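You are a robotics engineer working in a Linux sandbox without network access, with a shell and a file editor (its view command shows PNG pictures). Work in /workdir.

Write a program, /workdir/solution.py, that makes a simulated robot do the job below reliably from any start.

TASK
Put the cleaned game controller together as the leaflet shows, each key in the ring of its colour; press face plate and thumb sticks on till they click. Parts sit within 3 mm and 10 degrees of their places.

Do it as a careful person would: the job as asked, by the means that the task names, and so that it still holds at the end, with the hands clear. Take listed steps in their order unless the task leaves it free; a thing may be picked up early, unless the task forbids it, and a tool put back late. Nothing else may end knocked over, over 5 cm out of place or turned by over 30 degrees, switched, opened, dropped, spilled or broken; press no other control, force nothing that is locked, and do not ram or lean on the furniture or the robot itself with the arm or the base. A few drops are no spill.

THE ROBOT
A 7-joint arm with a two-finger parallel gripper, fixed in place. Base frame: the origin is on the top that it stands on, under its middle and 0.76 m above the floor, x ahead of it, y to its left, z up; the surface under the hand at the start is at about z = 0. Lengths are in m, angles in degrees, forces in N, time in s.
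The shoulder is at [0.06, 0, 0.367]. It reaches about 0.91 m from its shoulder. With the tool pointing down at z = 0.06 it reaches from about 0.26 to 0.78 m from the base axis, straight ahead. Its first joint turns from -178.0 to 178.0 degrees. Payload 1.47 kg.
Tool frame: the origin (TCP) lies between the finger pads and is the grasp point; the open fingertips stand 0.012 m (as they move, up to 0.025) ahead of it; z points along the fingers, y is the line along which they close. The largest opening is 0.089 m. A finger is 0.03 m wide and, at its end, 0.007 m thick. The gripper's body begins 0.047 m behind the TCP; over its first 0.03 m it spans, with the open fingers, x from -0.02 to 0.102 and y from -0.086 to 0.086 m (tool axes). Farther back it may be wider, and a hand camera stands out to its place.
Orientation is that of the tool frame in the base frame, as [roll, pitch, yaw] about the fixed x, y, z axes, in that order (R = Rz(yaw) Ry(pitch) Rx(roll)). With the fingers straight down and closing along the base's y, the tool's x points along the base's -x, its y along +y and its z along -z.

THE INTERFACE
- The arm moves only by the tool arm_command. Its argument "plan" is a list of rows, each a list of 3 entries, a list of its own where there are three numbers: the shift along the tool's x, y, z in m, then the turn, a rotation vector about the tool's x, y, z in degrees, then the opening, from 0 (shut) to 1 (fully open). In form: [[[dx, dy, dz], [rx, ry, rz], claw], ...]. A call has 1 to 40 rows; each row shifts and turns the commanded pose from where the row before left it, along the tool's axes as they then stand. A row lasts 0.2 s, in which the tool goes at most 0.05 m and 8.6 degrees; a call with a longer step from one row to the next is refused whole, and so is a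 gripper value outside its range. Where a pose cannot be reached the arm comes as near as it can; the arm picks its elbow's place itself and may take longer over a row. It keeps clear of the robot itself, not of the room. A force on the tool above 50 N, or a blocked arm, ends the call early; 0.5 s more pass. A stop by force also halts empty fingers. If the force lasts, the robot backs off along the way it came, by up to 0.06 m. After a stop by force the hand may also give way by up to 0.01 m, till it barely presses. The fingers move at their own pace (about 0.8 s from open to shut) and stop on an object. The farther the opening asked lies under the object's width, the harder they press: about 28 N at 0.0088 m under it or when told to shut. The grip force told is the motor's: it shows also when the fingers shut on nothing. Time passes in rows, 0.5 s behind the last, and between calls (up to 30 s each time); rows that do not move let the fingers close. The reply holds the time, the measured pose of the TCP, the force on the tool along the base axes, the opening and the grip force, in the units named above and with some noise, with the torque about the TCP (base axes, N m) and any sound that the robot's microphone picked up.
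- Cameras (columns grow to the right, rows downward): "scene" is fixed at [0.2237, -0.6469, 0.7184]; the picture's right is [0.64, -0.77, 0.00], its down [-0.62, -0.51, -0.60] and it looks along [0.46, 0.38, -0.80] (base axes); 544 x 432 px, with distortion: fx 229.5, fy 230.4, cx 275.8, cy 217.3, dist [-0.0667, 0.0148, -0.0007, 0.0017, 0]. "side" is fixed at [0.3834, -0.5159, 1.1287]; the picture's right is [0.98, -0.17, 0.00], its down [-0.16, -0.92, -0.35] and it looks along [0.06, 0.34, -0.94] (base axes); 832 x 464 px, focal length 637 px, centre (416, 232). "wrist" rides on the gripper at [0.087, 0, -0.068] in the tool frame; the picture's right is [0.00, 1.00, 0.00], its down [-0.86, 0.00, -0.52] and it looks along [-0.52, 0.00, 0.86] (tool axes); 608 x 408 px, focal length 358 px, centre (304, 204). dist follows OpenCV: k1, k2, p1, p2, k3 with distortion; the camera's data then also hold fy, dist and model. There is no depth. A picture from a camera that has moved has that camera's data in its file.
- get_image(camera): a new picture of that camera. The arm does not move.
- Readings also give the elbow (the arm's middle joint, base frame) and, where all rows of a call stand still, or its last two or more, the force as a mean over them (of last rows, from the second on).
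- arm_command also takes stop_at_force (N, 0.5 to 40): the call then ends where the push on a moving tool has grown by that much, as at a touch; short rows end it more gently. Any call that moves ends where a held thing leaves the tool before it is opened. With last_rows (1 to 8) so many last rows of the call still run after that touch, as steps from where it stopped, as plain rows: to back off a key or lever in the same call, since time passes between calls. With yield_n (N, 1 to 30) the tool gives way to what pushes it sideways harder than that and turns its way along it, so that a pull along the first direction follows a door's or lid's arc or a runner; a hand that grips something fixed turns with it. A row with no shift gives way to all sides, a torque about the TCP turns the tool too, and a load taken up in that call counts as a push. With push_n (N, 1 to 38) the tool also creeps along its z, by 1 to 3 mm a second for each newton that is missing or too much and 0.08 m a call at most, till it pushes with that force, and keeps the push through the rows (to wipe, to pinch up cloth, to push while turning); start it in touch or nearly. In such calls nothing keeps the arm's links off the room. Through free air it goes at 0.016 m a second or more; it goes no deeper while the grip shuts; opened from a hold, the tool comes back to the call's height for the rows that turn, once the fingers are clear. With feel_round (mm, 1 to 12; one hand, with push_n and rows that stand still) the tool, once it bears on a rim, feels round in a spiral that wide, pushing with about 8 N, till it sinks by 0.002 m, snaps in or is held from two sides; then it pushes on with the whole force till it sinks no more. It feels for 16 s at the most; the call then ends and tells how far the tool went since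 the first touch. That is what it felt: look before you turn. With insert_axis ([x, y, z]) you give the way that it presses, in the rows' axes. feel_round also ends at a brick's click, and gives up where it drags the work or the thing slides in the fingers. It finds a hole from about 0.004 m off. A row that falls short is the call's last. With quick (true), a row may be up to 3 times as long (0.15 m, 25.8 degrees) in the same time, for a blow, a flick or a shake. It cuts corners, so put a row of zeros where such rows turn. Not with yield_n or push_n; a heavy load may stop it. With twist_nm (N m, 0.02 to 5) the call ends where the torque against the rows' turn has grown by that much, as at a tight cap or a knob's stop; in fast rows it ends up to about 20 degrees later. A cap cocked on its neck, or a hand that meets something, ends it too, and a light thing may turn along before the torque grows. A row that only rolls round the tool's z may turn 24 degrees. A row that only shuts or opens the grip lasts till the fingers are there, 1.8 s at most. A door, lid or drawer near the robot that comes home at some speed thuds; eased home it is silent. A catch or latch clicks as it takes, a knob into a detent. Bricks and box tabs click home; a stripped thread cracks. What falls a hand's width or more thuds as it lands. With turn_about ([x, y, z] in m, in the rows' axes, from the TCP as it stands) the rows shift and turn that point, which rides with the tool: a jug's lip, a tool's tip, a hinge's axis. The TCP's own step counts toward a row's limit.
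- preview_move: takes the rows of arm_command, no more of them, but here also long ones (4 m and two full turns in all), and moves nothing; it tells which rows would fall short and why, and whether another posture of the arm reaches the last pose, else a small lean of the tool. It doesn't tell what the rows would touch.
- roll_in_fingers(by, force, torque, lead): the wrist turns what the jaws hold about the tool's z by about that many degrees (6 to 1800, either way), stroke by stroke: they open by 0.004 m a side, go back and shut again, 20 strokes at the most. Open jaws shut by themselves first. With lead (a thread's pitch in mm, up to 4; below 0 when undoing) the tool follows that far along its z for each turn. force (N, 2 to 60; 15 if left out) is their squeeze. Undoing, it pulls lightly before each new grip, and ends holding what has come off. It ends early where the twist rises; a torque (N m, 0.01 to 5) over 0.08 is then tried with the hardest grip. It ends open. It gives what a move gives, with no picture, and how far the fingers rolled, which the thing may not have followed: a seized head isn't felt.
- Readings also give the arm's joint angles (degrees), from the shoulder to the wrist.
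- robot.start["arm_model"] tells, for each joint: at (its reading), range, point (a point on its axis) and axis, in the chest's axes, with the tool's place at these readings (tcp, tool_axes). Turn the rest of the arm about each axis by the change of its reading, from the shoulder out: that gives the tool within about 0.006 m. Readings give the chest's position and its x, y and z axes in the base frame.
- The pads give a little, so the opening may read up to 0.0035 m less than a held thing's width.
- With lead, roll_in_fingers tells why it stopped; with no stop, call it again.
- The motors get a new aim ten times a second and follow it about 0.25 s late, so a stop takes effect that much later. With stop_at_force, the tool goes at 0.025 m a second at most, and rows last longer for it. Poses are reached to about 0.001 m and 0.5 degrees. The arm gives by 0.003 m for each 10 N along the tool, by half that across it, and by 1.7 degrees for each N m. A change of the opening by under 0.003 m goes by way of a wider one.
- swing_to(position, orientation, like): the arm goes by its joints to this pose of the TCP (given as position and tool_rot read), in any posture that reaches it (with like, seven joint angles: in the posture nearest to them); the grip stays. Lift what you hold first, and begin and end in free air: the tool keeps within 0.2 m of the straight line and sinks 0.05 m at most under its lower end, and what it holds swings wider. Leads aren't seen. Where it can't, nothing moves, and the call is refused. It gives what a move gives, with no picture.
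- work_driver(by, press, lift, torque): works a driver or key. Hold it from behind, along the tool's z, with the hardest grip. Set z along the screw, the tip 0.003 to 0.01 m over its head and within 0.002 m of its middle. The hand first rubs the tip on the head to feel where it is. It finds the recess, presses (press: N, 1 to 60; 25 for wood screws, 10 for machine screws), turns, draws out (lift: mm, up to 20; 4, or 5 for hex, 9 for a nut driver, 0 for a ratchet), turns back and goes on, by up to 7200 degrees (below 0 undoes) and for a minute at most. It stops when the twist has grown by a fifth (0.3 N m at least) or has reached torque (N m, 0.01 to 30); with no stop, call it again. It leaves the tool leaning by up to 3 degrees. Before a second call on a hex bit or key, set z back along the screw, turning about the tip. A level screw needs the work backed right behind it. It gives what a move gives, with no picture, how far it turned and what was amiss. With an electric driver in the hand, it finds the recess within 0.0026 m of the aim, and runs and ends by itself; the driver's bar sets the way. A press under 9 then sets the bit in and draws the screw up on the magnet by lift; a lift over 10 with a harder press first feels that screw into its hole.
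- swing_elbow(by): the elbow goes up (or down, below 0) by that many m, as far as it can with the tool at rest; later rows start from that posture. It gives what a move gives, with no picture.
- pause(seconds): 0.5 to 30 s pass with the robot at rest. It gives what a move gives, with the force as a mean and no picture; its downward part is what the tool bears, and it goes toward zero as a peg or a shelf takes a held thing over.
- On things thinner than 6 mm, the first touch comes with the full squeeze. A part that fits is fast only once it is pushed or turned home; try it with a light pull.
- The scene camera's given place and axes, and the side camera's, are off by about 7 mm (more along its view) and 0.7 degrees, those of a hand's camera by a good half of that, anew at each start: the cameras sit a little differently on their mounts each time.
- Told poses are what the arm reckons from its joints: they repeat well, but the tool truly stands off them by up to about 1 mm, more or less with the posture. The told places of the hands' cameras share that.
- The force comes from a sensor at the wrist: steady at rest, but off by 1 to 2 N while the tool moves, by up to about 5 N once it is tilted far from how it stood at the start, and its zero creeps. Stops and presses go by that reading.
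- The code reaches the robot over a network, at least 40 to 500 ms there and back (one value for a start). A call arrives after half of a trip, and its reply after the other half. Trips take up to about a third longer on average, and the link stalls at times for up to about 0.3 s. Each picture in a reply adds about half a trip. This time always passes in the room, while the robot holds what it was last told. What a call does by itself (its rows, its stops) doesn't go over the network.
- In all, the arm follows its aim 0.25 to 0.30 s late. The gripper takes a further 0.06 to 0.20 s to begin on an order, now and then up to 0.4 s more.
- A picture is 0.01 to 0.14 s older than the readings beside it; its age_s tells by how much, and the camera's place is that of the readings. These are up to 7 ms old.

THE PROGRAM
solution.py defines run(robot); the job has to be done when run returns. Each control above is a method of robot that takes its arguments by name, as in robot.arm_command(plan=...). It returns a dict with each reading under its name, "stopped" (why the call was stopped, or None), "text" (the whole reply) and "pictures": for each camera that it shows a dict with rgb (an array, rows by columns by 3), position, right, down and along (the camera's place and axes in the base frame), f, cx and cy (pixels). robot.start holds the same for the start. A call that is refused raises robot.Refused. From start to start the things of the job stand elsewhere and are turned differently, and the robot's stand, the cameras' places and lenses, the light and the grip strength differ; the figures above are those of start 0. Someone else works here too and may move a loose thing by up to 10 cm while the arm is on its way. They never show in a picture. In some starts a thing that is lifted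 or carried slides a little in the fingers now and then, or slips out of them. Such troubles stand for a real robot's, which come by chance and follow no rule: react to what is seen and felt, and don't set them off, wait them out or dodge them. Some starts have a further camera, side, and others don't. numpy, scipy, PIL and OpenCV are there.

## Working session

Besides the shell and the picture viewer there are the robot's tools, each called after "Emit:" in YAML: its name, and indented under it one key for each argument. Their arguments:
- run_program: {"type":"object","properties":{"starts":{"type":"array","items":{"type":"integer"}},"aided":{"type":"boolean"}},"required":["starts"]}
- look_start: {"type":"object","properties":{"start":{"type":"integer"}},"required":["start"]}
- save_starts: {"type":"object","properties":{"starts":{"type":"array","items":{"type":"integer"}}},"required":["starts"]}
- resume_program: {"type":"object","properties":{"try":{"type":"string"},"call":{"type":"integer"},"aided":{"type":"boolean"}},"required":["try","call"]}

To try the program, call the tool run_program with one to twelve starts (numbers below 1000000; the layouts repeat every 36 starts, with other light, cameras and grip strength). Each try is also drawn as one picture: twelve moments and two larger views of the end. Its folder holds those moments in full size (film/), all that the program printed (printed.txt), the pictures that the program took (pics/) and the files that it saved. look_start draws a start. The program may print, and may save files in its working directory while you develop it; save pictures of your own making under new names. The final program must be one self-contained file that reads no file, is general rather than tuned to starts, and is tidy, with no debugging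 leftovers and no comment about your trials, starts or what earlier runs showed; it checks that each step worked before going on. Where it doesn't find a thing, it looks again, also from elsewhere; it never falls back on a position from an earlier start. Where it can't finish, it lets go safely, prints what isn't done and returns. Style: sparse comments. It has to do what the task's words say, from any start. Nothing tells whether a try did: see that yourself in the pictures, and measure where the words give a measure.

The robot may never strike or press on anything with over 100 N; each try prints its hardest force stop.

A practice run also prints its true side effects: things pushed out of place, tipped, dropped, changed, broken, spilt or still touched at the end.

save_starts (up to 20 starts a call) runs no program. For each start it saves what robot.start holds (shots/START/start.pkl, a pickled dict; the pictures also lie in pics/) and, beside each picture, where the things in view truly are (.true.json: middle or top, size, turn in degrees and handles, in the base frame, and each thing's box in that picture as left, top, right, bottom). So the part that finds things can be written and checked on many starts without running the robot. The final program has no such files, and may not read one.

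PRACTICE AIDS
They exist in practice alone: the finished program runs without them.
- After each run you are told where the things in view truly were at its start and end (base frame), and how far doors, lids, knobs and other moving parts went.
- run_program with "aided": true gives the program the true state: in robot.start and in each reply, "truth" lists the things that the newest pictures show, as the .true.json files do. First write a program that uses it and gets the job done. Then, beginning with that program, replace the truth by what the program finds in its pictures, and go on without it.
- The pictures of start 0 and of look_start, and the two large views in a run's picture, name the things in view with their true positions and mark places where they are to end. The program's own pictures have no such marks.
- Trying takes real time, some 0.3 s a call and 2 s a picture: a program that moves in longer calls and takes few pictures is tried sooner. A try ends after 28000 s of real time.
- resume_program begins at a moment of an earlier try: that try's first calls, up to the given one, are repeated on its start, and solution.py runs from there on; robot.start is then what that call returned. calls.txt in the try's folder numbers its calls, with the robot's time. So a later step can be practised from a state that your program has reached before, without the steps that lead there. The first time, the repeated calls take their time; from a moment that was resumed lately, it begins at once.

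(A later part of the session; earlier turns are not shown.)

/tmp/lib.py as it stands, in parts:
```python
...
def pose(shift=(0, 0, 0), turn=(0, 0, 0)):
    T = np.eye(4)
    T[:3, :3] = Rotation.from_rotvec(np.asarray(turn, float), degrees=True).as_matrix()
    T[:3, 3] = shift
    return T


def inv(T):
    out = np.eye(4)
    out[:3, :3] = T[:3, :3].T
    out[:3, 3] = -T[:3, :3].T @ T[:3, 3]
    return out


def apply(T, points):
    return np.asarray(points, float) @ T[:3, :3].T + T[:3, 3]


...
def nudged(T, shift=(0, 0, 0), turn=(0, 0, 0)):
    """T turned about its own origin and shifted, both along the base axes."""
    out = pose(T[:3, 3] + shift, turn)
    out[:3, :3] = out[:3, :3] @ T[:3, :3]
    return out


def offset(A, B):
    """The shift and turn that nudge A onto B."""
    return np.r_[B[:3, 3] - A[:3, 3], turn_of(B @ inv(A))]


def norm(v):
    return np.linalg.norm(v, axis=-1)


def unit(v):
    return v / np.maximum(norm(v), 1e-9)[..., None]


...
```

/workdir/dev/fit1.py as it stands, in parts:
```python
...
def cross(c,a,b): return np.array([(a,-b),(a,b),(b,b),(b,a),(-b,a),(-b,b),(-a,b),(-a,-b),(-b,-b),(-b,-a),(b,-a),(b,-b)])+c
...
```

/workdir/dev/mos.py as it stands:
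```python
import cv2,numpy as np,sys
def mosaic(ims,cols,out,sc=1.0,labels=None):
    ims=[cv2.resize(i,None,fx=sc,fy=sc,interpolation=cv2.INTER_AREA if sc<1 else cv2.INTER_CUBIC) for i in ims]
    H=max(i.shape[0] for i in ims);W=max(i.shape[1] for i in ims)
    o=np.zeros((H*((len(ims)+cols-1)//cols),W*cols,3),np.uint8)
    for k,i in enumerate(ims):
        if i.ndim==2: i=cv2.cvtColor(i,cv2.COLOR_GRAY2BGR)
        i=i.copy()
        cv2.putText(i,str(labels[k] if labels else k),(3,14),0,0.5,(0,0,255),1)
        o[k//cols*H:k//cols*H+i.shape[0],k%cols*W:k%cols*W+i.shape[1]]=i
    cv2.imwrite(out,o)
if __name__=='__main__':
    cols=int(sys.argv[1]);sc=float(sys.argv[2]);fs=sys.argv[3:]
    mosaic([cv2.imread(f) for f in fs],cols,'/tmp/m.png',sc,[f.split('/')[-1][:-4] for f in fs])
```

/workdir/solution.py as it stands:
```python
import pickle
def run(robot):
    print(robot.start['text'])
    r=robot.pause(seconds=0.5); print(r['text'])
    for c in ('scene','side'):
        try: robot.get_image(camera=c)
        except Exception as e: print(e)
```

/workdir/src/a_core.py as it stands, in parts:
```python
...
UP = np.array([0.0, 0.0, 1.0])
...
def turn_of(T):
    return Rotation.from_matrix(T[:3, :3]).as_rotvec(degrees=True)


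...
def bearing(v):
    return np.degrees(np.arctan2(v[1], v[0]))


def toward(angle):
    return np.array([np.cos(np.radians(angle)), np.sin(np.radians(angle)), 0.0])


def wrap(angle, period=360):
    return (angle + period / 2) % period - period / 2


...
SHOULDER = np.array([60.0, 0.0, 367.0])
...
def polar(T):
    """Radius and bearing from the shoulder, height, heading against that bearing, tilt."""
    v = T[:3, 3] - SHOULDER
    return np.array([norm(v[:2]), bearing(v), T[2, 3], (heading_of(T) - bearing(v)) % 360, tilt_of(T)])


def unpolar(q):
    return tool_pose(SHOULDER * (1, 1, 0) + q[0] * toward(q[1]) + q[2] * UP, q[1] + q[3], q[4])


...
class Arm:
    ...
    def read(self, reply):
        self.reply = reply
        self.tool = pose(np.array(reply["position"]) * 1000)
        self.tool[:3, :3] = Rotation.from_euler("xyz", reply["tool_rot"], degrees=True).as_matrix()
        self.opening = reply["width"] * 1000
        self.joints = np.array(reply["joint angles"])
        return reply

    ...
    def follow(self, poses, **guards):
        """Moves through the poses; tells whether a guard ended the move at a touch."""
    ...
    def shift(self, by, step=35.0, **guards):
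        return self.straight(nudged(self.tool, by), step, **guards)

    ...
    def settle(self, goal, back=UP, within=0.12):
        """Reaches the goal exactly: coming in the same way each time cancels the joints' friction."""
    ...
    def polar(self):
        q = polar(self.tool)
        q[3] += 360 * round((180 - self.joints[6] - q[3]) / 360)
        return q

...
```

View /tmp/m.png

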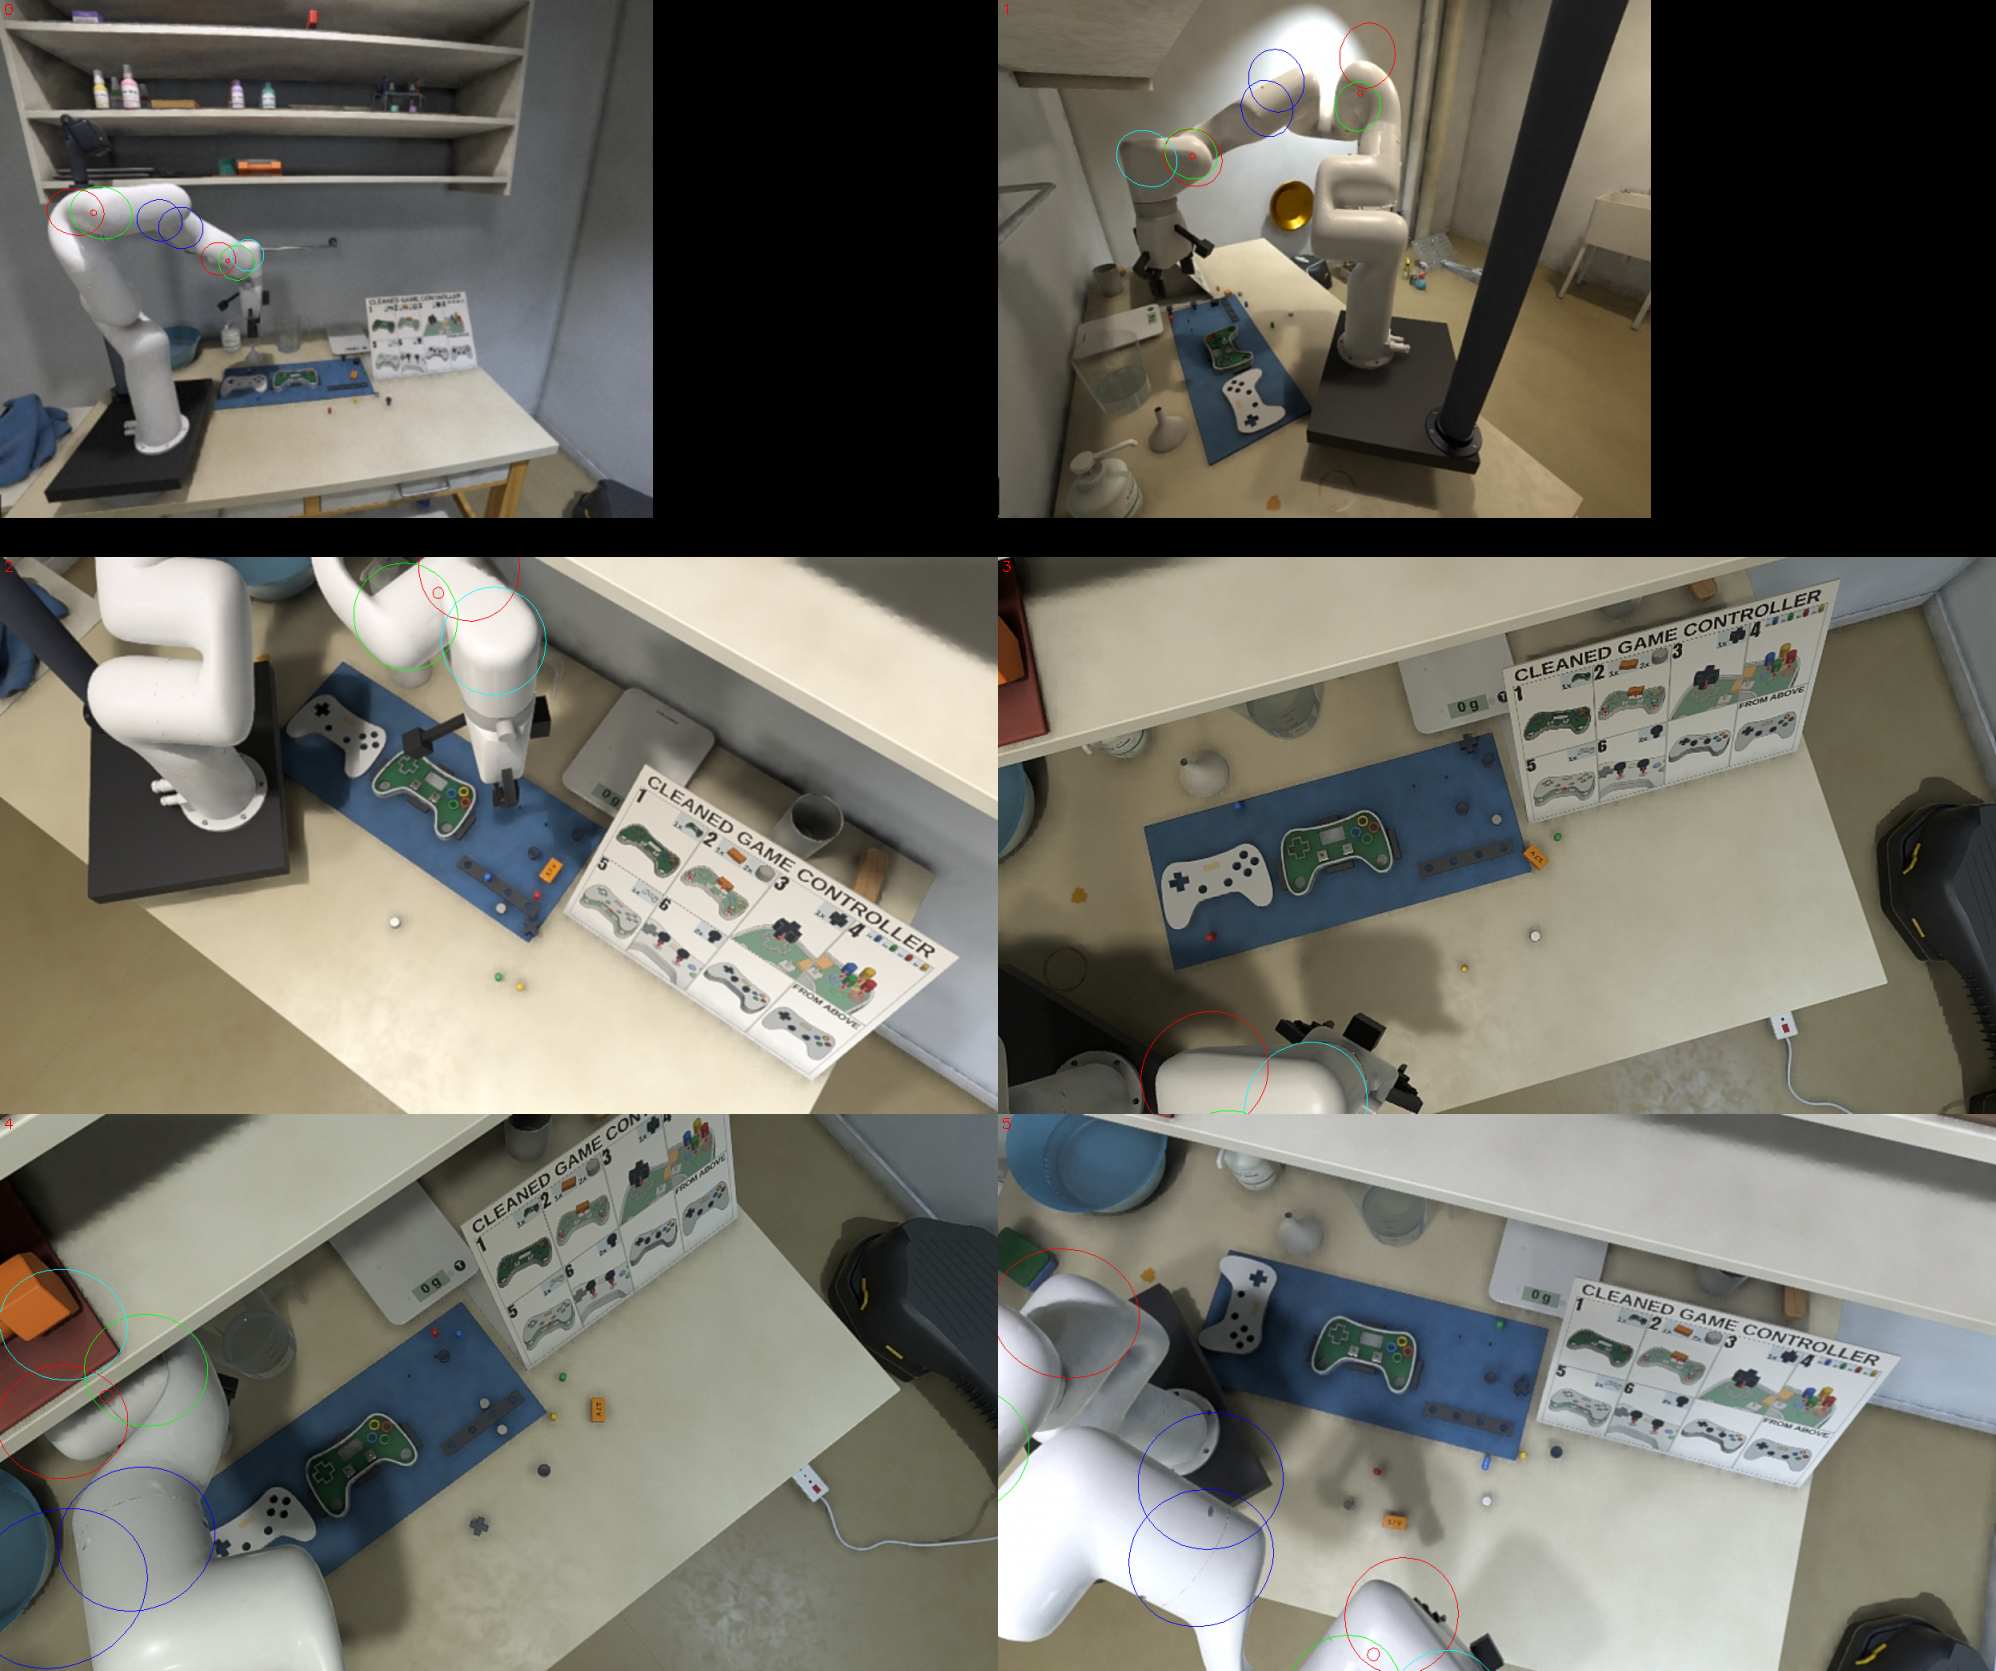

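```bash
cd /workdir && cat > dev/kin0.py <<'E'
import sys; sys.path[:0]=['/tmp','/workdir/dev']
from lib import *
import pickle
M=pickle.load(open('/workdir/dev/matposes.pkl','rb'))
def chain(m,q):
    P=np.array(m['point'])*1000+(0,0,367); A=unit(np.array(m['axis'])); T=np.eye(4); ps=[];As=[]
    for p,a,d in zip(P,A,np.array(q)-m['at']):
        ps.append(apply(T,p)); As.append(T[:3,:3]@a)
        T=T@pose(p)@pose(turn=a*d)@pose(-p)
    tool=pose(np.array(m['tcp'])*1000+(0,0,367)); tool[:3,:3]=np.array(m['tool_axes']).T
    return np.array(ps),np.array(As),T@tool
def spheres(P,A):
    e,w=P[3],P[5]
    return np.array([e+15*A[3],e-75*A[3],w-230*A[4],w-230*A[4]-60*A[3],w-120*A[4],w+20*A[5],w-45*A[5],P[6]-A[6]*((P[6]-w)@A[6])])
def shelf(s,C,z=704):
    p=apply(inv(nudged(M[s],(0,0,-6))),C); d=np.c_[-14-p[:,1],z-p[:,2]]
    return norm(d.clip(0))+d.max(1).clip(None,0)-50
if __name__=='__main__':
    np.set_printoptions(suppress=True,linewidth=200)
    d=pickle.load(open('/workdir/shots/35/start.pkl','rb')); m=d['arm_model']
    P,A,T=chain(m,[-42.7,-19.3,27.1,145.6,-8.9,56.3,110.4]); print(T.round(2)); C=spheres(P,A)
    print(apply(inv(M[35]),C).round(),shelf(35,C).round(),shelf(35,C,662).round())
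    P,A,T=chain(m,np.zeros(7)); print(P.round(1),A.round(3),T.round(3))
    for s in range(36):
        d=pickle.load(open(f'/workdir/shots/{s}/start.pkl','rb')); m=d['arm_model']; C=spheres(*chain(m,m['at'])[:2]); print(s,shelf(s,C).min().round(),shelf(s,C,662).min().round(),end=' | ')
    for r,s in (('007_start0',0),('007_start12',12)):
        L=pickle.load(open(f'/workdir/runs/{r}/log.pkl','rb')); m=pickle.load(open(f'/workdir/shots/{s}/start.pkl','rb'))['arm_model']
        print([(int(shelf(s,spheres(*chain(m,e['joints'])[:2])).min()),int(shelf(s,spheres(*chain(m,e['joints'])[:2]),662).min()),round(norm(offset(chain(m,e['joints'])[2],e['tool'])[:3]),1).item()) for e in L['log']])
E
python3 dev/kin0.py
```

```text
[[  -0.51   -0.84   -0.15  370.43]
 [  -0.81    0.54   -0.24 -137.29]
 [   0.29   -0.     -0.96  265.42]
 [   0.      0.      0.      1.  ]]
[[-373. -112.  651.]
 [-331. -190.  664.]
 [-245.  -62.  644.]
 [-217. -114.  653.]
 [-164.  -30.  577.]
 [ -87.   20.  498.]
 [ -52.  -32.  515.]
 [ -12.   45.  496.]] [ 59. 129.  22.  60.  72. 150. 133. 152.] [ 48. 126.  -1.  50.  31. 108.  92. 110.]
[[  60.     0.   367. ]
 [  60.     0.   367. ]
 [  60.    -0.   660. ]
 [ 112.5   -0.   660.1]
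 [  35.1   -0.  1002.5]
 [  35.1   -0.  1002.5]
 [ -41.    -0.  1099.5]] [[ 0.  0.  1.]
 [ 0.  1.  0.]
 [-0. -0.  1.]
 [-0.  1. -0.]
 [ 0. -0.  1.]
 [-0.  1. -0.]
 [ 0.  0.  1.]] [[  -1.       0.       0.     -40.962]
 [  -0.      -1.       0.      -0.067]
 [   0.       0.       1.    1249.342]
 [   0.       0.       0.       1.   ]]
0 30.0 -12.0 | 1 197.0 193.0 | 2 166.0 163.0 | 3 127.0 92.0 | 4 55.0 13.0 | 5 99.0 69.0 | 6 181.0 178.0 | 7 81.0 48.0 | 8 103.0 74.0 | 9 133.0 106.0 | 10 22.0 -18.0 | 11 39.0 -0.0 | 12 159.0 152.0 | 13 123.0 118.0 | 14 153.0 145.0 | 15 79.0 48.0 | 16 36.0 -6.0 | 17 128.0 123.0 | 18 16.0 -15.0 | 19 117.0 76.0 | 20 88.0 54.0 | 21 36.0 1.0 | 22 80.0 41.0 | 23 42.0 0.0 | 24 101.0 86.0 | 25 79.0 45.0 | 26 161.0 155.0 | 27 160.0 155.0 | 28 169.0 165.0 | 29 38.0 21.0 | 30 106.0 64.0 | 31 156.0 151.0 | 32 72.0 35.0 | 33 117.0 105.0 | 34 189.0 184.0 | 35 101.0 95.0 | [(49, 28, 0.4), (58, 16, 0.4), (89, 72, 0.3), (90, 74, 0.1), (89, 62, 0.4), (91, 75, 0.7), (91, 75, 0.6), (53, 28, 0.7), (127, 123, 0.3), (178, 162, 0.8), (114, 91, 0.5), (156, 146, 0.3), (69, 50, 0.6), (148, 129, 0.8), (74, 45, 0.6), (116, 94, 0.8), (61, 21, 0.7), (199, 178, 0.2), (113, 81, 0.4), (152, 129, 0.8), (80, 44, 1.3), (182, 166, 0.2), (105, 74, 0.5), (140, 127, 0.3), (64, 36, 0.2), (157, 140, 0.7), (94, 58, 0.8), (75, 38, 0.3), (117, 84, 0.7), (61, 25, 0.5), (65, 27, 0.1), (105, 82, 0.2), (71, 30, 1.0)]
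[(38, 23, 0.3), (57, 16, 0.3), (92, 76, 0.8), (93, 76, 0.5), (93, 66, 0.4), (94, 78, 0.5), (97, 81, 0.2), (49, 20, 0.8), (116, 111, 0.4), (199, 184, 0.3), (130, 108, 0.3), (199, 182, 0.2), (105, 79, 0.6), (188, 180, 0.4), (96, 83, 0.5), (215, 204, 0.7), (113, 98, 0.2), (215, 191, 1.1), (128, 103, 0.5), (191, 182, 0.1), (77, 60, 0.3), (99, 73, 0.5), (92, 50, 0.2), (197, 182, 1.0), (96, 67, 0.3), (72, 32, 0.2), (291, 262, 0.8), (40, 1, 0.1), (84, 44, 0.4), (156, 115, 0.6), (282, 254, 0.3), (263, 224, 0.9), (281, 247, 0.6)]
```

```bash
cd /workdir && cat > dev/kin1.py <<'E'

class Chain:
    """The arm's kinematics, and postures that put the tool at a pose."""

    def __init__(self, start):
        model, chest = start["arm_model"], np.array(start["chest position"]) * 1000
        self.at, self.limits = np.array(model["at"]), np.array(model["range"])
        self.points, self.axes = np.array(model["point"]) * 1000 + chest, unit(np.array(model["axis"]))
        self.tool = pose(np.array(model["tcp"]) * 1000 + chest)
        self.tool[:3, :3] = Rotation.from_matrix(np.array(model["tool_axes"]).T).as_matrix()

    def place(self, joints):
        """The tool's pose, and a point and the direction of each joint's axis."""
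        turns = Rotation.from_rotvec(self.axes * (joints - self.at)[:, None], degrees=True).as_matrix()
        T, points, axes = np.eye(4), np.empty((7, 3)), np.empty((7, 3))
        for k, (R, p) in enumerate(zip(turns, self.points)):
            points[k], axes[k] = apply(T, p), T[:3, :3] @ self.axes[k]
            T[:3, 3] += T[:3, :3] @ (p - R @ p)
            T[:3, :3] = T[:3, :3] @ R
        return T @ self.tool, points, axes

    def solve(self, goal, aside, joints):
        """Joint angles near the given ones with the elbow `aside` to the left of the way to the hand."""
        left = toward(bearing(apply(goal, (0, 0, -247)) - SHOULDER) + 90)
        for _ in range(25):
            T, points, axes = self.place(joints)
            error = np.r_[offset(T, goal), aside - left @ (points[3] - SHOULDER)]
            if np.abs(error).max() < 0.02:
                return wrap(joints)
            elbow = np.cross(axes, points[3] - points) @ left * (np.arange(7) < 3)
            J = np.c_[np.radians(np.cross(axes, T[:3, 3] - points)), axes, np.radians(elbow)].T
            step = np.linalg.solve(J.T @ J + 1e-4 * np.eye(7), J.T @ error)
            joints = joints + step / max(1, np.abs(step).max() / 25)
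        return None

def run(robot):
    np.set_printoptions(suppress=True,precision=1,linewidth=200)
    arm=Arm(robot); ch=Chain(robot.start)
    def go(q):
        T=ch.place(q)[0]; t=arm.reply['time']
        r=arm.read(robot.swing_to(position=(T[:3,3]/1000).tolist(),orientation=Rotation.from_matrix(T[:3,:3]).as_euler('xyz',degrees=True).tolist(),like=q.tolist()))
        print('like',q,'got',arm.joints-q,'err',offset(arm.tool,T),'dt',round(r['time']-t,1),r['stopped'])
        return r
    seed=lambda T:np.array([polar(T)[1]-40,25,40,140,-20,30,180-polar(T)[3]])
    for p,aside in (((400,-60,200,180,0),-90),((400,-30,200,120,0),-90),((400,-30,100,120,0),-130),((300,-30,80,260,0),-130),((305,-30,80,260,0),-130),((500,-50,100,200,0),-60),((500,-50,100,200,30),-90),((260,-50,70,200,0),-90)):
        T=unpolar(np.array(p,float)); q=ch.solve(T,aside,seed(T)); r=go(q)
    print(r['text'])
    for k in range(3):
        arm.shift((0,0,-30)); print(arm.joints,arm.reply['elbow'])
        g=nudged(arm.tool,(0.4,0.3,0)); t=arm.reply['time']; arm.settle(g); print('settle',offset(arm.tool,g).round(2).tolist(),arm.reply['time']-t,arm.joints,arm.reply['elbow'])
        arm.shift((0,0,30)); print(arm.joints,arm.reply['elbow'])
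E
cat src/a_core.py dev/kin1.py > solution.py
```

```text
(no output)
```

Emit:
run_program:
  starts: [2]
  aided: true

```text
start 2: the program ran to its end; ended at 52 s after 29 calls; force stops 0; side effects: none; picture: runs/009_start2/film.png
truly, at the start (base frame, m): rumble motor middle [0.648, -0.264, 0.013], turned 56.0 degrees; rumble motor middle [0.528, -0.397, 0.007], turned -167.0 degrees; orange battery middle [0.628, -0.341, 0.01], turned 76.0 degrees; yellow push key middle [0.437, -0.33, 0.01], turned 6.0 degrees; red push key middle [0.296, 0.011, 0.016], turned 179.0 degrees; green push key middle [0.671, -0.355, 0.01], turned -142.0 degrees; blue push key middle [0.479, 0.078, 0.016], turned 1.0 degrees; cross key middle [0.728, -0.17, 0.016], turned -133.0 degrees; face plate middle [0.362, 0.046, 0.011], turned -45.0 degrees; thumb stick middle [0.636, -0.213, 0.018], turned 167.0 degrees; thumb stick middle [0.717, -0.211, 0.018], turned -44.0 degrees; controller shell middle [0.491, -0.082, 0.022], turned -45.0 degrees; blue work mat middle [0.495, -0.078, 0.008], turned -45.0 degrees
truly, at the end (base frame, m): 
truly, parts that move: right bench drawer slides from 0 (shut) to 310 (open) mm: 0 at the start, 0 to 0 on the way, 0 at the end
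like [-153.2   17.8   93.1  140.5  -26.3   43.6   19.7] got [-0.6  0.4  0.5  0.2 -0.5  0.1  0.4] err [ 0.3 -0.3 -0.1  0.1  0.  -0. ] dt 3.0 None
like [-123.3   17.9   93.1  140.5  -26.3   43.6   79.7] got [ 0.1 -1.   0.2 -0.1  1.3 -0.  -0.6] err [-0.9 -0.8 -0.7 -0.  -0.2  0.1] dt 1.9 None
like [-92.   29.8  56.8 139.9 -49.9  32.9  95.8] got [ 2.9 -2.4 -3.   0.6  3.6 -2.1 -2.3] err [ 0.  -0.1 -0.1  0.   0.1  0.1] dt 1.6 None
like [-108.    24.6   64.1  157.3  -64.    24.6  -34.3] got [ 1.8 -1.8 -1.5  0.4  1.8 -1.6 -1.3] err [ 0.   0.3 -0.   0.1  0.  -0.1] dt 3.3 None
like [-106.6   24.9   63.2  156.5  -63.3   24.8  -34.7] got [ 1.5 -1.3 -1.3  0.2  1.2 -1.1 -0.7] err [-0.2  0.2  0.3  0.1  0.  -0. ] dt 0.9 None
like [-74.7  30.6  24.4 120.8 -22.7  33.   -4. ] got [ 1.5 -0.5 -1.6  0.2  1.9 -0.5 -1.4] err [-0.  -0.   0.2 -0.1  0.2 -0. ] dt 1.7 None
like [-93.1  36.   47.  139.   41.2 -17.8 -71.2] got [ 1.2 -1.1 -2.2  0.8 -5.   0.8  5.3] err [ 0.1 -0.2  0.1 -0.2 -0.1  0.1] dt 2.0 None
like [-121.    15.9   54.3  164.3  -64.5   14.3   26. ] got [ 4.1 -1.8 -3.5  0.5  3.  -1.8 -2.1] err [-0.3  0.1 -0.1  0.1  0.  -0.1] dt 2.8 None
time: 17.2
position: [0.2274, -0.1993, 0.0701]
tool_rot: [179.9, -0.1, -29.9]
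contact_force: [0.3, 0.0, 0.0]
moment: [-0.02, 0.04, 0.0]
width: 0.0888
grip_force: 0.2
joint angles: [-116.9, 14.1, 50.8, 164.8, -61.5, 12.5, 23.9]
elbow: [0.0491, -0.111, 0.6431]
chest position: [-0.0001, 0.0001, 0.3671]
chest axes: [[1.0, 0.0, 0.0], [0.0, 1.0, 0.0], [0.0, 0.0, 1.0]]
[-103.3   23.6   34.3  158.7  -84.3   13.1   42.8] [0.0529, -0.16, 0.6179]
settle [0.2, -0.4, 0.0, -0.05, -0.09, 0.1] 10.100000000000001 [-101.4   23.    32.8  158.9  -83.5   12.4   42.5] [0.0571, -0.1581, 0.619]
[-114.6   13.6   49.   164.9  -59.9   12.1   22.8] [0.0529, -0.11, 0.644]
[-100.7   23.1   32.   158.7  -83.6   12.2   42.6] [0.0581, -0.1581, 0.619]
settle [0.0, -0.3, -0.1, 0.17, -0.1, -0.0] 10.099999999999998 [-100.6   23.1   32.1  158.7  -84.1   12.2   43.3] [0.0591, -0.158, 0.6189]
[-112.2   13.1   46.8  165.   -59.4   11.3   22.7] [0.0569, -0.108, 0.644]
[-98.6  22.7  30.1 158.7 -83.5  11.3  42.9] [0.063, -0.1572, 0.6199]
settle [0.0, 0.1, 0.3, -0.19, -0.12, 0.2] 10.100000000000001 [-96.7  22.4  28.7 158.7 -81.9  10.7  42. ] [0.0671, -0.1562, 0.6199]
[-109.6   12.7   44.4  165.2  -58.3   10.4   22.1] [0.0611, -0.1069, 0.6449]
```

```bash
cd /workdir && python3 - <<'E'
s=open('dev/kin1.py').read(); s=s[:s.index('def run(robot)')]
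open('dev/kin1.py','w').write(s)
E
cat > dev/t_settle.py <<'E'

def run(robot):
    np.set_printoptions(suppress=True,precision=2,linewidth=200)
    arm=Arm(robot); ch=Chain(robot.start)
    def go(q):
        T=ch.place(q)[0]
        return arm.read(robot.swing_to(position=(T[:3,3]/1000).tolist(),orientation=Rotation.from_matrix(T[:3,:3]).as_euler('xyz',degrees=True).tolist(),like=q.tolist()))
    seed=lambda T,a:np.array([polar(T)[1]+a/2.5,25,-a/2.5,140,a/4,30,180-polar(T)[3]])
    for r,aside in itertools.product((235,300,420),(0,-70,-140)):
        T=unpolar(np.array((r,-50,85,130,0),float)); q=ch.solve(T,aside,seed(T,aside))
        if q is None: print(r,aside,'none'); continue
        go(q); print(r,aside,arm.joints)
        out=[]
        for h in (10,13,16,19,22,25,28,31,34):
            g=nudged(T,(0,0,-h)); arm.follow([g,g]); e=offset(arm.tool,g); out.append(e)
        out=np.array(out); print('  down  ',norm(out[:,:2]),norm(out[:,3:]),arm.joints)
        arm.shift((0,0,34)); out=[]; side=toward(polar(T)[1]+90)
        for h in (10,13,16,19,22,25,28,31,34):
            g=nudged(T,(0,0,-h)+side*max(0,22-h)*0.4,(0,0,max(0,22-h)*0.2)); arm.follow([g,g]); e=offset(arm.tool,g); out.append(e)
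        out=np.array(out); print('  slant ',norm(out[:,:2]),norm(out[:,3:]),arm.joints)
        arm.shift((0,0,40))
E
cat src/a_core.py dev/kin1.py dev/t_settle.py > solution.py
```

```text
(no output)
```

Emit:
run_program:
  starts: [2]
  aided: true

```text
start 2: the program crashed; ended at 23 s after 22 calls; force stops 0; side effects: none; picture: runs/010_start2/film.png
truly, at the start (base frame, m): rumble motor middle [0.648, -0.264, 0.013], turned 56.0 degrees; rumble motor middle [0.528, -0.397, 0.007], turned -167.0 degrees; orange battery middle [0.628, -0.341, 0.01], turned 76.0 degrees; yellow push key middle [0.437, -0.33, 0.01], turned 6.0 degrees; red push key middle [0.296, 0.011, 0.016], turned 179.0 degrees; green push key middle [0.671, -0.355, 0.01], turned -142.0 degrees; blue push key middle [0.479, 0.078, 0.016], turned 1.0 degrees; cross key middle [0.728, -0.17, 0.016], turned -133.0 degrees; face plate middle [0.362, 0.046, 0.011], turned -45.0 degrees; thumb stick middle [0.636, -0.213, 0.018], turned 167.0 degrees; thumb stick middle [0.717, -0.211, 0.018], turned -44.0 degrees; controller shell middle [0.491, -0.082, 0.022], turned -45.0 degrees; blue work mat middle [0.495, -0.078, 0.008], turned -45.0 degrees
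truly, at the end (base frame, m): 
235 0 [-45.4  -2.3  -5.2 175.3  -1.6   7.1  51.1]
  down   [0.27 0.55 0.19 0.27 0.13 0.34 0.99 0.42 1.45] [0.17 0.32 0.14 0.14 0.14 0.14 0.14 0.6  0.42] [-48.9  10.8   1.1 173.    7.1  -3.4  44.9]
  slant  [0.9  0.66 0.78 0.75 0.27 0.82 0.4  0.47 0.24] [0.33 0.36 0.37 0.37 0.41 0.41 0.47 0.37 0.47] [-53.2  11.    6.4 173.2  12.2  -4.3  40.7]
Traceback (most recent call last):
  File "solution.py", line 321, in run
    go(q); print(r,aside,arm.joints)
    ~~^^^
  File "solution.py", line 316, in go
    return arm.read(robot.swing_to(position=(T[:3,3]/1000).tolist(),orientation=Rotation.from_matrix(T[:3,:3]).as_euler('xyz',degrees=True).tolist(),like=q.tolist()))
                    ~~~~~~~~~~~~~~^^^^^^^^^^^^^^^^^^^^^^^^^^^^^^^^^^^^^^^^^^^^^^^^^^^^^^^^^^^^^^^^^^^^^^^^^^^^^^^^^^^^^^^^^^^^^^^^^^^^^^^^^^^^^^^^^^^^^^^^^^^^^^^^^^^
Refused: it found no way there; nothing moved
```

```bash
cd /workdir && python3 - <<'E'
s=open('dev/t_settle.py').read()
s=s.replace("        go(q); print(r,aside,arm.joints)\n","        try: go(q)\n        except robot.Refused as e: print(r,aside,q,e,ch.place(q)[0][:3,3]); continue\n        print(r,aside,arm.joints)\n")
open('dev/t_settle.py','w').write(s)
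E
cat src/a_core.py dev/kin1.py dev/t_settle.py > solution.py
```

```text
(no output)
```

Emit:
run_program:
  starts: [2]
  aided: true

```text
start 2: the program ran to its end; ended at 153 s after 149 calls; force stops 0; side effects: none; picture: runs/011_start2/film.png
truly, at the start (base frame, m): rumble motor middle [0.648, -0.264, 0.013], turned 56.0 degrees; rumble motor middle [0.528, -0.397, 0.007], turned -167.0 degrees; orange battery middle [0.628, -0.341, 0.01], turned 76.0 degrees; yellow push key middle [0.437, -0.33, 0.01], turned 6.0 degrees; red push key middle [0.296, 0.011, 0.016], turned 179.0 degrees; green push key middle [0.671, -0.355, 0.01], turned -142.0 degrees; blue push key middle [0.479, 0.078, 0.016], turned 1.0 degrees; cross key middle [0.728, -0.17, 0.016], turned -133.0 degrees; face plate middle [0.362, 0.046, 0.011], turned -45.0 degrees; thumb stick middle [0.636, -0.213, 0.018], turned 167.0 degrees; thumb stick middle [0.717, -0.211, 0.018], turned -44.0 degrees; controller shell middle [0.491, -0.082, 0.022], turned -45.0 degrees; blue work mat middle [0.495, -0.078, 0.008], turned -45.0 degrees
truly, at the end (base frame, m): rumble motor middle [0.648, -0.264, 0.013], turned 56.0 degrees; rumble motor middle [0.528, -0.397, 0.007], turned -167.0 degrees; orange battery middle [0.628, -0.341, 0.01], turned 76.0 degrees; yellow push key middle [0.437, -0.33, 0.01], turned 6.0 degrees; red push key middle [0.296, 0.011, 0.016], turned 179.0 degrees; green push key middle [0.671, -0.355, 0.01], turned -142.0 degrees; blue push key middle [0.479, 0.078, 0.016], turned 1.0 degrees; cross key middle [0.728, -0.17, 0.016], turned -133.0 degrees; face plate middle [0.362, 0.046, 0.011], turned -45.0 degrees; thumb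 stick middle [0.636, -0.213, 0.018], turned 167.0 degrees; thumb stick middle [0.717, -0.211, 0.018], turned -44.0 degrees; controller shell middle [0.491, -0.082, 0.022], turned -45.0 degrees; blue work mat middle [0.495, -0.078, 0.008], turned -45.0 degrees; right bench drawer middle [0.592, -0.454, -0.127], slid to 0.0 (shut 0.0, open 0.31); left bench drawer middle [0.154, -0.016, -0.127], slid to 0.0 (shut 0.0, open 0.31)
truly, parts that move: left bench drawer slides from 0 (shut) to 310 (open) mm: 0 at the start, 0 to 0 on the way, 0 at the end; right bench drawer slides from 0 (shut) to 310 (open) mm: 0 at the start, 0 to 0 on the way, 0 at the end
0.44 0.12 0.55 0.53 0.17 0.3  0.74 0.94] [0.33 0.28 0.45 0.37 0.28 0.14 0.   0.14 0.1 ] [-51.   11.1   4.3 173.   11.7  -4.1  41.5]
235 -70 [-153.45   11.09   86.67  171.35  -54.56   13.64   86.93] it found no way there; nothing moved [ 211.04 -180.01   84.99]
235 -140 [-154.22   25.31   82.84  168.64  -73.46   26.26   99.54] it found no way there; nothing moved [ 211.05 -180.02   85.  ]
300 0 [-46.    6.   -3.6 163.    1.4  11.   49.1]
  down   [0.34 0.07 0.19 0.27 0.2  0.2  0.19 0.4  0.11] [0.1  0.32 0.1  0.2  0.32 0.2  0.2  0.36 0.5 ] [-46.5  15.3  -2.2 161.3   4.    3.8  47.4]
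  slant  [0.68 0.44 0.26 0.36 0.29 0.85 0.6  0.49 0.14] [0.3  0.44 0.37 0.5  0.25 0.44 0.42 0.46 0.37] [-46.8  15.4  -1.4 161.8   6.9   2.5  45.1]
300 -70 [-111.6   11.7   52.1  161.1  -39.1   14.6   77.9]
  down   [0.29 0.6  1.15 0.66 0.58 0.6  0.27 0.32 0.32] [0.33 0.42 0.44 0.32 0.17 0.17 0.5  0.17 0.17] [-93.9  20.6  30.2 156.3 -61.7  11.6  95.8]
  slant  [0.53 0.2  0.54 0.67 0.55 0.3  0.37 0.63 0.39] [0.22 0.14 0.17 0.17 0.14 0.41 0.14 0.14 0.45] [-93.6  20.6  30.4 156.1 -59.1  12.2  93.8]
300 -140 [-129.8   23.3   66.5  157.8  -61.1   24.6   93.5]
  down   [0.52 0.44 0.71 0.16 0.47 0.59 0.64 1.08 0.29] [0.22 0.54 0.22 0.3  0.24 0.54 0.14 0.14 0.14] [-116.    29.8   50.   154.   -76.1   22.9  104.9]
  slant  [0.59 0.31 0.14 0.29 0.29 0.68 0.98 0.52 0.26] [0.22 0.14 0.14 0.49 0.22 0.59 0.32 0.2  0.32] [-114.7   28.8   49.   154.1  -74.7   22.1  104.4]
420 0 [-48.1  20.2  -1.7 138.7   1.6  21.4  48.9]
  down   [1.73 1.04 0.4  0.92 0.86 0.33 0.37 0.19 0.57] [0.22 0.32 0.64 0.2  0.28 0.3  0.22 0.22 0.51] [-47.8  26.1  -1.8 138.4   2.   15.1  48.7]
  slant  [0.55 0.28 1.01 0.91 0.69 0.68 0.05 0.24 0.13] [0.17 0.22 0.32 0.22 0.3  0.51 0.3  0.32 0.58] [-47.5  26.5  -2.  137.5   3.2  16.6  48. ]
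420 -70 [-81.7  23.3  28.2 138.  -27.8  23.7  70.2]
  down   [0.78 0.36 0.14 0.38 0.31 0.09 0.64 0.42 0.43] [0.14 0.14 0.4  0.1  0.1  0.1  0.1  0.25 0.25] [-76.2  28.8  21.7 136.5 -33.   19.3  74.6]
  slant  [0.47 0.48 0.31 0.39 0.23 0.59 0.83 0.07 0.29] [0.22 0.41 0.1  0.42 0.1  0.1  0.1  0.1  0.1 ] [-76.9  29.1  22.2 136.3 -33.2  19.5  74.4]
420 -140 [-103.7   32.2   49.   135.7  -50.2   31.7   86. ]
  down   [0.34 0.87 1.43 0.93 0.97 0.66 0.65 0.76 0.89] [0.51 0.25 0.49 0.25 0.14 0.17 0.14 0.14 0.41] [-97.6  37.   41.2 133.7 -56.3  28.1  90.1]
  slant  [0.51 1.02 0.64 0.59 0.19 0.55 1.08 1.14 0.66] [0.33 0.24 0.22 0.37 0.46 0.33 0.25 0.3  0.22] [-97.8  36.7  41.5 133.9 -56.2  28.4  90.2]
```

```bash
cd /workdir && cat > dev/t_settle.py <<'E'

def run(robot):
    np.set_printoptions(suppress=True,precision=2,linewidth=200)
    arm=Arm(robot); ch=Chain(robot.start)
    def go(q):
        T=ch.place(q)[0]
        return arm.read(robot.swing_to(position=(T[:3,3]/1000).tolist(),orientation=Rotation.from_matrix(T[:3,:3]).as_euler('xyz',degrees=True).tolist(),like=q.tolist()))
    seed=lambda T,a:np.array([polar(T)[1]+a/2.5,25,-a/2.5,140,a/4,30,180-polar(T)[3]])
    def raw(poses,base):
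        steps=[inv(A)@B for A,B in zip([base]+poses,poses)]
        arm.read(robot.arm_command(plan=[[(S[:3,3]/1000).tolist(),turn_of(S).tolist(),1.0] for S in steps]))
    for r,aside in ((400,0),(250,0)):
        T=unpolar(np.array((r,-50,85,130,0),float)); q=ch.solve(T,aside,seed(T,aside)); go(q)
        out,side=toward(-50),toward(40); F=pose(turn=(0,0,50))
        def err(g): e=offset(g,arm.tool); return np.r_[apply(F,e[:3]),apply(F,e[3:])]
        print(r,'arrive',err(T))
        for k in range(2): arm.read(robot.pause(seconds=1)); print(' pause',err(T))
        for k in range(4):
            raw([nudged(T,6*UP+3*side,(0,0,1.5))]+[nudged(T,h*UP) for h in (6,6,4,2,0,0)],T); print(' cycle',err(T))
        arm.read(robot.pause(seconds=1)); print(' pause',err(T))
        for k in range(4):
            raw([nudged(T,a*(UP+side+out*.5),a*(0.3*out+.3*UP)) for a in (3,3,-2.5,-2.5,2,2,-1.6,-1.6,1.3,1.3,-1,-1,.75,.75,-.5,-.5,.25,.25,0)],T); print(' dither',err(T))
        cur=T
        for h in range(3,31,3):
            g=nudged(T,-h*UP); raw([g],cur); cur=g; print(' down',h,err(g))
        for k in range(1,13):
            g=nudged(cur,0.25*side); raw([g],cur); cur=g; print(' side',err(g))
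        for k in range(1,13):
            g=nudged(cur,-0.25*out); raw([g],cur); cur=g; print(' in',err(g))
        arm.shift((0,0,40))
E
cat src/a_core.py dev/kin1.py dev/t_settle.py > solution.py
```

```text
(no output)
```

Emit:
run_program:
  starts: [2]
  aided: true

```text
start 2: the program ran to its end; ended at 123 s after 94 calls; force stops 0; side effects: none; picture: runs/012_start2/film.png
truly, at the start (base frame, m): rumble motor middle [0.648, -0.264, 0.013], turned 56.0 degrees; rumble motor middle [0.528, -0.397, 0.007], turned -167.0 degrees; orange battery middle [0.628, -0.341, 0.01], turned 76.0 degrees; yellow push key middle [0.437, -0.33, 0.01], turned 6.0 degrees; red push key middle [0.296, 0.011, 0.016], turned 179.0 degrees; green push key middle [0.671, -0.355, 0.01], turned -142.0 degrees; blue push key middle [0.479, 0.078, 0.016], turned 1.0 degrees; cross key middle [0.728, -0.17, 0.016], turned -133.0 degrees; face plate middle [0.362, 0.046, 0.011], turned -45.0 degrees; thumb stick middle [0.636, -0.213, 0.018], turned 167.0 degrees; thumb stick middle [0.717, -0.211, 0.018], turned -44.0 degrees; controller shell middle [0.491, -0.082, 0.022], turned -45.0 degrees; blue work mat middle [0.495, -0.078, 0.008], turned -45.0 degrees
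truly, at the end (base frame, m): 
truly, parts that move: right bench drawer slides from 0 (shut) to 310 (open) mm: 0 at the start, 0 to 0 on the way, 0 at the end; left bench drawer slides from 0 (shut) to 310 (open) mm: 0 at the start, 0 to 0 on the way, 0 at the end
9 -0.19  0.3   0.21 -0.09  0.1 ]
 in [ 0.4  -0.12  0.3   0.21 -0.09  0.1 ]
 in [ 0.65 -0.12  0.3   0.21 -0.09  0.1 ]
 in [-0.5   0.54  0.    0.21 -0.09  0.1 ]
 in [-0.04  0.49  0.1   0.21 -0.09  0.1 ]
 in [ 0.07  0.48  0.1   0.21 -0.09  0.1 ]
 in [ 0.32  0.48  0.1   0.21 -0.09  0.1 ]
 in [ 0.65  0.41  0.1   0.21 -0.09  0.1 ]
 in [-0.07  0.18  0.    0.21 -0.09  0.1 ]
 in [ 0.38  0.27  0.1   0.21 -0.09  0.1 ]
 in [ 0.57  0.2   0.    0.21 -0.09  0.1 ]
250 arrive [-0.24  0.2  -0.3   0.21 -0.09  0.1 ]
 pause [ 0.2   0.1  -0.2   0.21 -0.09  0.1 ]
 pause [ 0.2   0.1  -0.2   0.21 -0.09  0.1 ]
 cycle [-0.07 -0.07 -0.1   0.21 -0.09  0.3 ]
 cycle [-0.01  0.01 -0.1   0.13 -0.15  0.2 ]
 cycle [-0.14 -0.14 -0.3  -0.05  0.22  0.1 ]
 cycle [-0.12 -0.28  0.1  -0.13  0.15  0.1 ]
 pause [-0.06 -0.21  0.2  -0.13  0.15  0.1 ]
 dither [-0.59 -0.68 -0.3   0.06 -0.08  0.1 ]
 dither [-0.33 -0.37  0.   -0.03 -0.28 -0.2 ]
 dither [-0.36  0.05  0.9   0.27 -0.16  0.3 ]
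 dither [ 0.02 -0.27  0.3  -0.1  -0.35  0.  ]
 down 3 [ 0.21 -0.04  0.9  -0.1  -0.35  0.  ]
 down 6 [ 0.29 -0.11  0.5  -0.1  -0.35  0.  ]
 down 9 [ 0.57 -0.08  0.5  -0.1  -0.35  0.  ]
 down 12 [ 0.29 -0.11  0.6  -0.1  -0.35  0.  ]
 down 15 [ 0.24 -0.32  0.3  -0.1  -0.35  0.  ]
 down 18 [ 0.38 -0.31  0.6  -0.1  -0.35  0.  ]
 down 21 [ 0.38 -0.31  0.6  -0.1  -0.35  0.  ]
 down 24 [ 0.93 -0.12  0.4  -0.1  -0.35  0.  ]
 down 27 [ 0.16  0.52  0.7  -0.1  -0.35  0.1 ]
 down 30 [-0.17  0.28  0.5  -0.1  -0.35  0.  ]
 side [-0.02 -0.1   0.5  -0.1  -0.35  0.  ]
 side [-0.1  -0.29  0.5  -0.1  -0.35  0.  ]
 side [-0.1  -0.54  0.5  -0.1  -0.35  0.  ]
 side [ 0.36  0.53  0.5  -0.1  -0.35  0.  ]
 side [ 0.29  0.21  0.5  -0.1  -0.35  0.  ]
 side [ 0.36  0.03  0.5  -0.1  -0.35  0.  ]
 side [ 0.36 -0.22  0.5  -0.1  -0.35  0.  ]
 side [ 0.14  0.36  0.3  -0.1  -0.35  0.  ]
 side [ 0.14  0.11  0.3  -0.1  -0.35  0.  ]
 side [ 0.14 -0.14  0.3  -0.1  -0.35  0.  ]
 side [ 0.8   1.02  0.5  -0.1  -0.35  0.  ]
 side [ 0.81  0.63  0.5  -0.1  -0.35  0.  ]
 in [ 1.06  0.63  0.5  -0.1  -0.35  0.  ]
 in [-0.01  0.3   0.3  -0.1  -0.35  0.  ]
 in [ 0.24  0.3   0.3  -0.1  -0.35  0.  ]
 in [ 0.49  0.3   0.3  -0.1  -0.35  0.  ]
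 in [ 0.74  0.3   0.3  -0.1  -0.35  0.  ]
 in [-0.26  0.83  0.5  -0.1  -0.35  0.  ]
 in [ 0.07  0.77  0.5  -0.1  -0.35  0.  ]
 in [ 0.32  0.77  0.5  -0.1  -0.35  0.  ]
 in [ 0.57  0.77  0.5  -0.1  -0.35  0.  ]
 in [-0.    0.41  0.3  -0.1  -0.35  0.  ]
 in [ 0.31  0.49  0.3  -0.1  -0.35  0.  ]
 in [ 0.5   0.41  0.3  -0.1  -0.35  0.  ]
```

```bash
cd /workdir && head -50 runs/012_start2/printed.txt
```

```text
400 arrive [ 0.63 -0.16 -0.2   0.09  0.21  0.1 ]
 pause [ 0.42 -0.24 -0.2   0.09  0.21  0.  ]
 pause [ 0.42 -0.24 -0.2   0.09  0.21  0.  ]
 cycle [ 0.   -0.28  0.2   0.08  0.06  0.  ]
 cycle [-0.23 -0.09 -0.1   0.08  0.06  0.  ]
 cycle [-0.36 -0.24 -0.4   0.06 -0.08 -0.1 ]
 cycle [-0.15 -0.15 -0.4   0.06 -0.08  0.1 ]
 pause [-0.15 -0.15 -0.2   0.06 -0.08  0.1 ]
 dither [ 0.05 -0.06  0.   -0.14  0.01 -0.  ]
 dither [ 0.27 -0.12  0.1  -0.17 -0.27 -0.1 ]
 dither [ 0.6   0.13  1.   -0.22 -0.05 -0.1 ]
 dither [ 0.58  0.41  1.1   0.21 -0.09  0.1 ]
 down 3 [-0.08 -0.22  0.5   0.21 -0.09  0.2 ]
 down 6 [ 0.3   0.38  1.1   0.21 -0.09  0.1 ]
 down 9 [ 0.09  0.29  0.5   0.21 -0.09  0.1 ]
 down 12 [ 0.37  0.32  1.2   0.21 -0.09  0.1 ]
 down 15 [ 0.58  0.41  0.8   0.21 -0.09  0.1 ]
 down 18 [-0.08 -0.22  0.5   0.21 -0.09  0.1 ]
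 down 21 [ 0.05 -0.06  0.2   0.28 -0.02  0.1 ]
 down 24 [ 0.   -0.28  0.9   0.21 -0.09  0.1 ]
 down 27 [-0.09 -0.08  0.2   0.28 -0.02  0.1 ]
 down 30 [ 0.27 -0.12  0.2   0.21 -0.09  0.1 ]
 side [ 0.27 -0.37  0.4   0.21 -0.09  0.1 ]
 side [ 0.27 -0.62  0.4   0.21 -0.09  0.1 ]
 side [ 0.58  0.44  0.3   0.21 -0.09  0.1 ]
 side [ 0.59  0.05  0.3   0.21 -0.09  0.1 ]
 side [ 0.59 -0.2   0.3   0.21 -0.09  0.1 ]
 side [ 0.52 -0.39  0.3   0.21 -0.09  0.1 ]
 side [ 0.01  0.31  0.5   0.21 -0.09  0.1 ]
 side [ 0.09 -0.    0.5   0.21 -0.09  0.1 ]
 side [ 0.09 -0.25  0.5   0.21 -0.09  0.1 ]
 side [ 0.09 -0.5   0.5   0.21 -0.09  0.1 ]
 side [ 0.67  0.72  0.2   0.21 -0.09  0.1 ]
 side [ 0.67  0.47  0.2   0.21 -0.09  0.1 ]
 in [ 0.92  0.47  0.3   0.21 -0.09  0.1 ]
 in [ 0.09 -0.19  0.3   0.21 -0.09  0.1 ]
 in [ 0.4  -0.12  0.3   0.21 -0.09  0.1 ]
 in [ 0.65 -0.12  0.3   0.21 -0.09  0.1 ]
 in [-0.5   0.54  0.    0.21 -0.09  0.1 ]
 in [-0.04  0.49  0.1   0.21 -0.09  0.1 ]
 in [ 0.07  0.48  0.1   0.21 -0.09  0.1 ]
 in [ 0.32  0.48  0.1   0.21 -0.09  0.1 ]
 in [ 0.65  0.41  0.1   0.21 -0.09  0.1 ]
 in [-0.07  0.18  0.    0.21 -0.09  0.1 ]
 in [ 0.38  0.27  0.1   0.21 -0.09  0.1 ]
 in [ 0.57  0.2   0.    0.21 -0.09  0.1 ]
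250 arrive [-0.24  0.2  -0.3   0.21 -0.09  0.1 ]
 pause [ 0.2   0.1  -0.2   0.21 -0.09  0.1 ]
 pause [ 0.2   0.1  -0.2   0.21 -0.09  0.1 ]
 cycle [-0.07 -0.07 -0.1   0.21 -0.09  0.3 ]
```

```bash
cd /workdir && python3 - <<'E'
import pickle,sys,cv2
sys.path.insert(0,'dev')
from mos import mosaic
ims=[]
for r in ('007_start0','007_start12'):
    L=pickle.load(open(f'runs/{r}/log.pkl','rb'))['log']
    ims+=[e['data']['rgb'][...,::-1] for e in L if e['tag'] and e['tag'][0]=='survey'][1:]
mosaic(ims,3,'/tmp/m.png',1.0)
E
```

```text
(no output)
```

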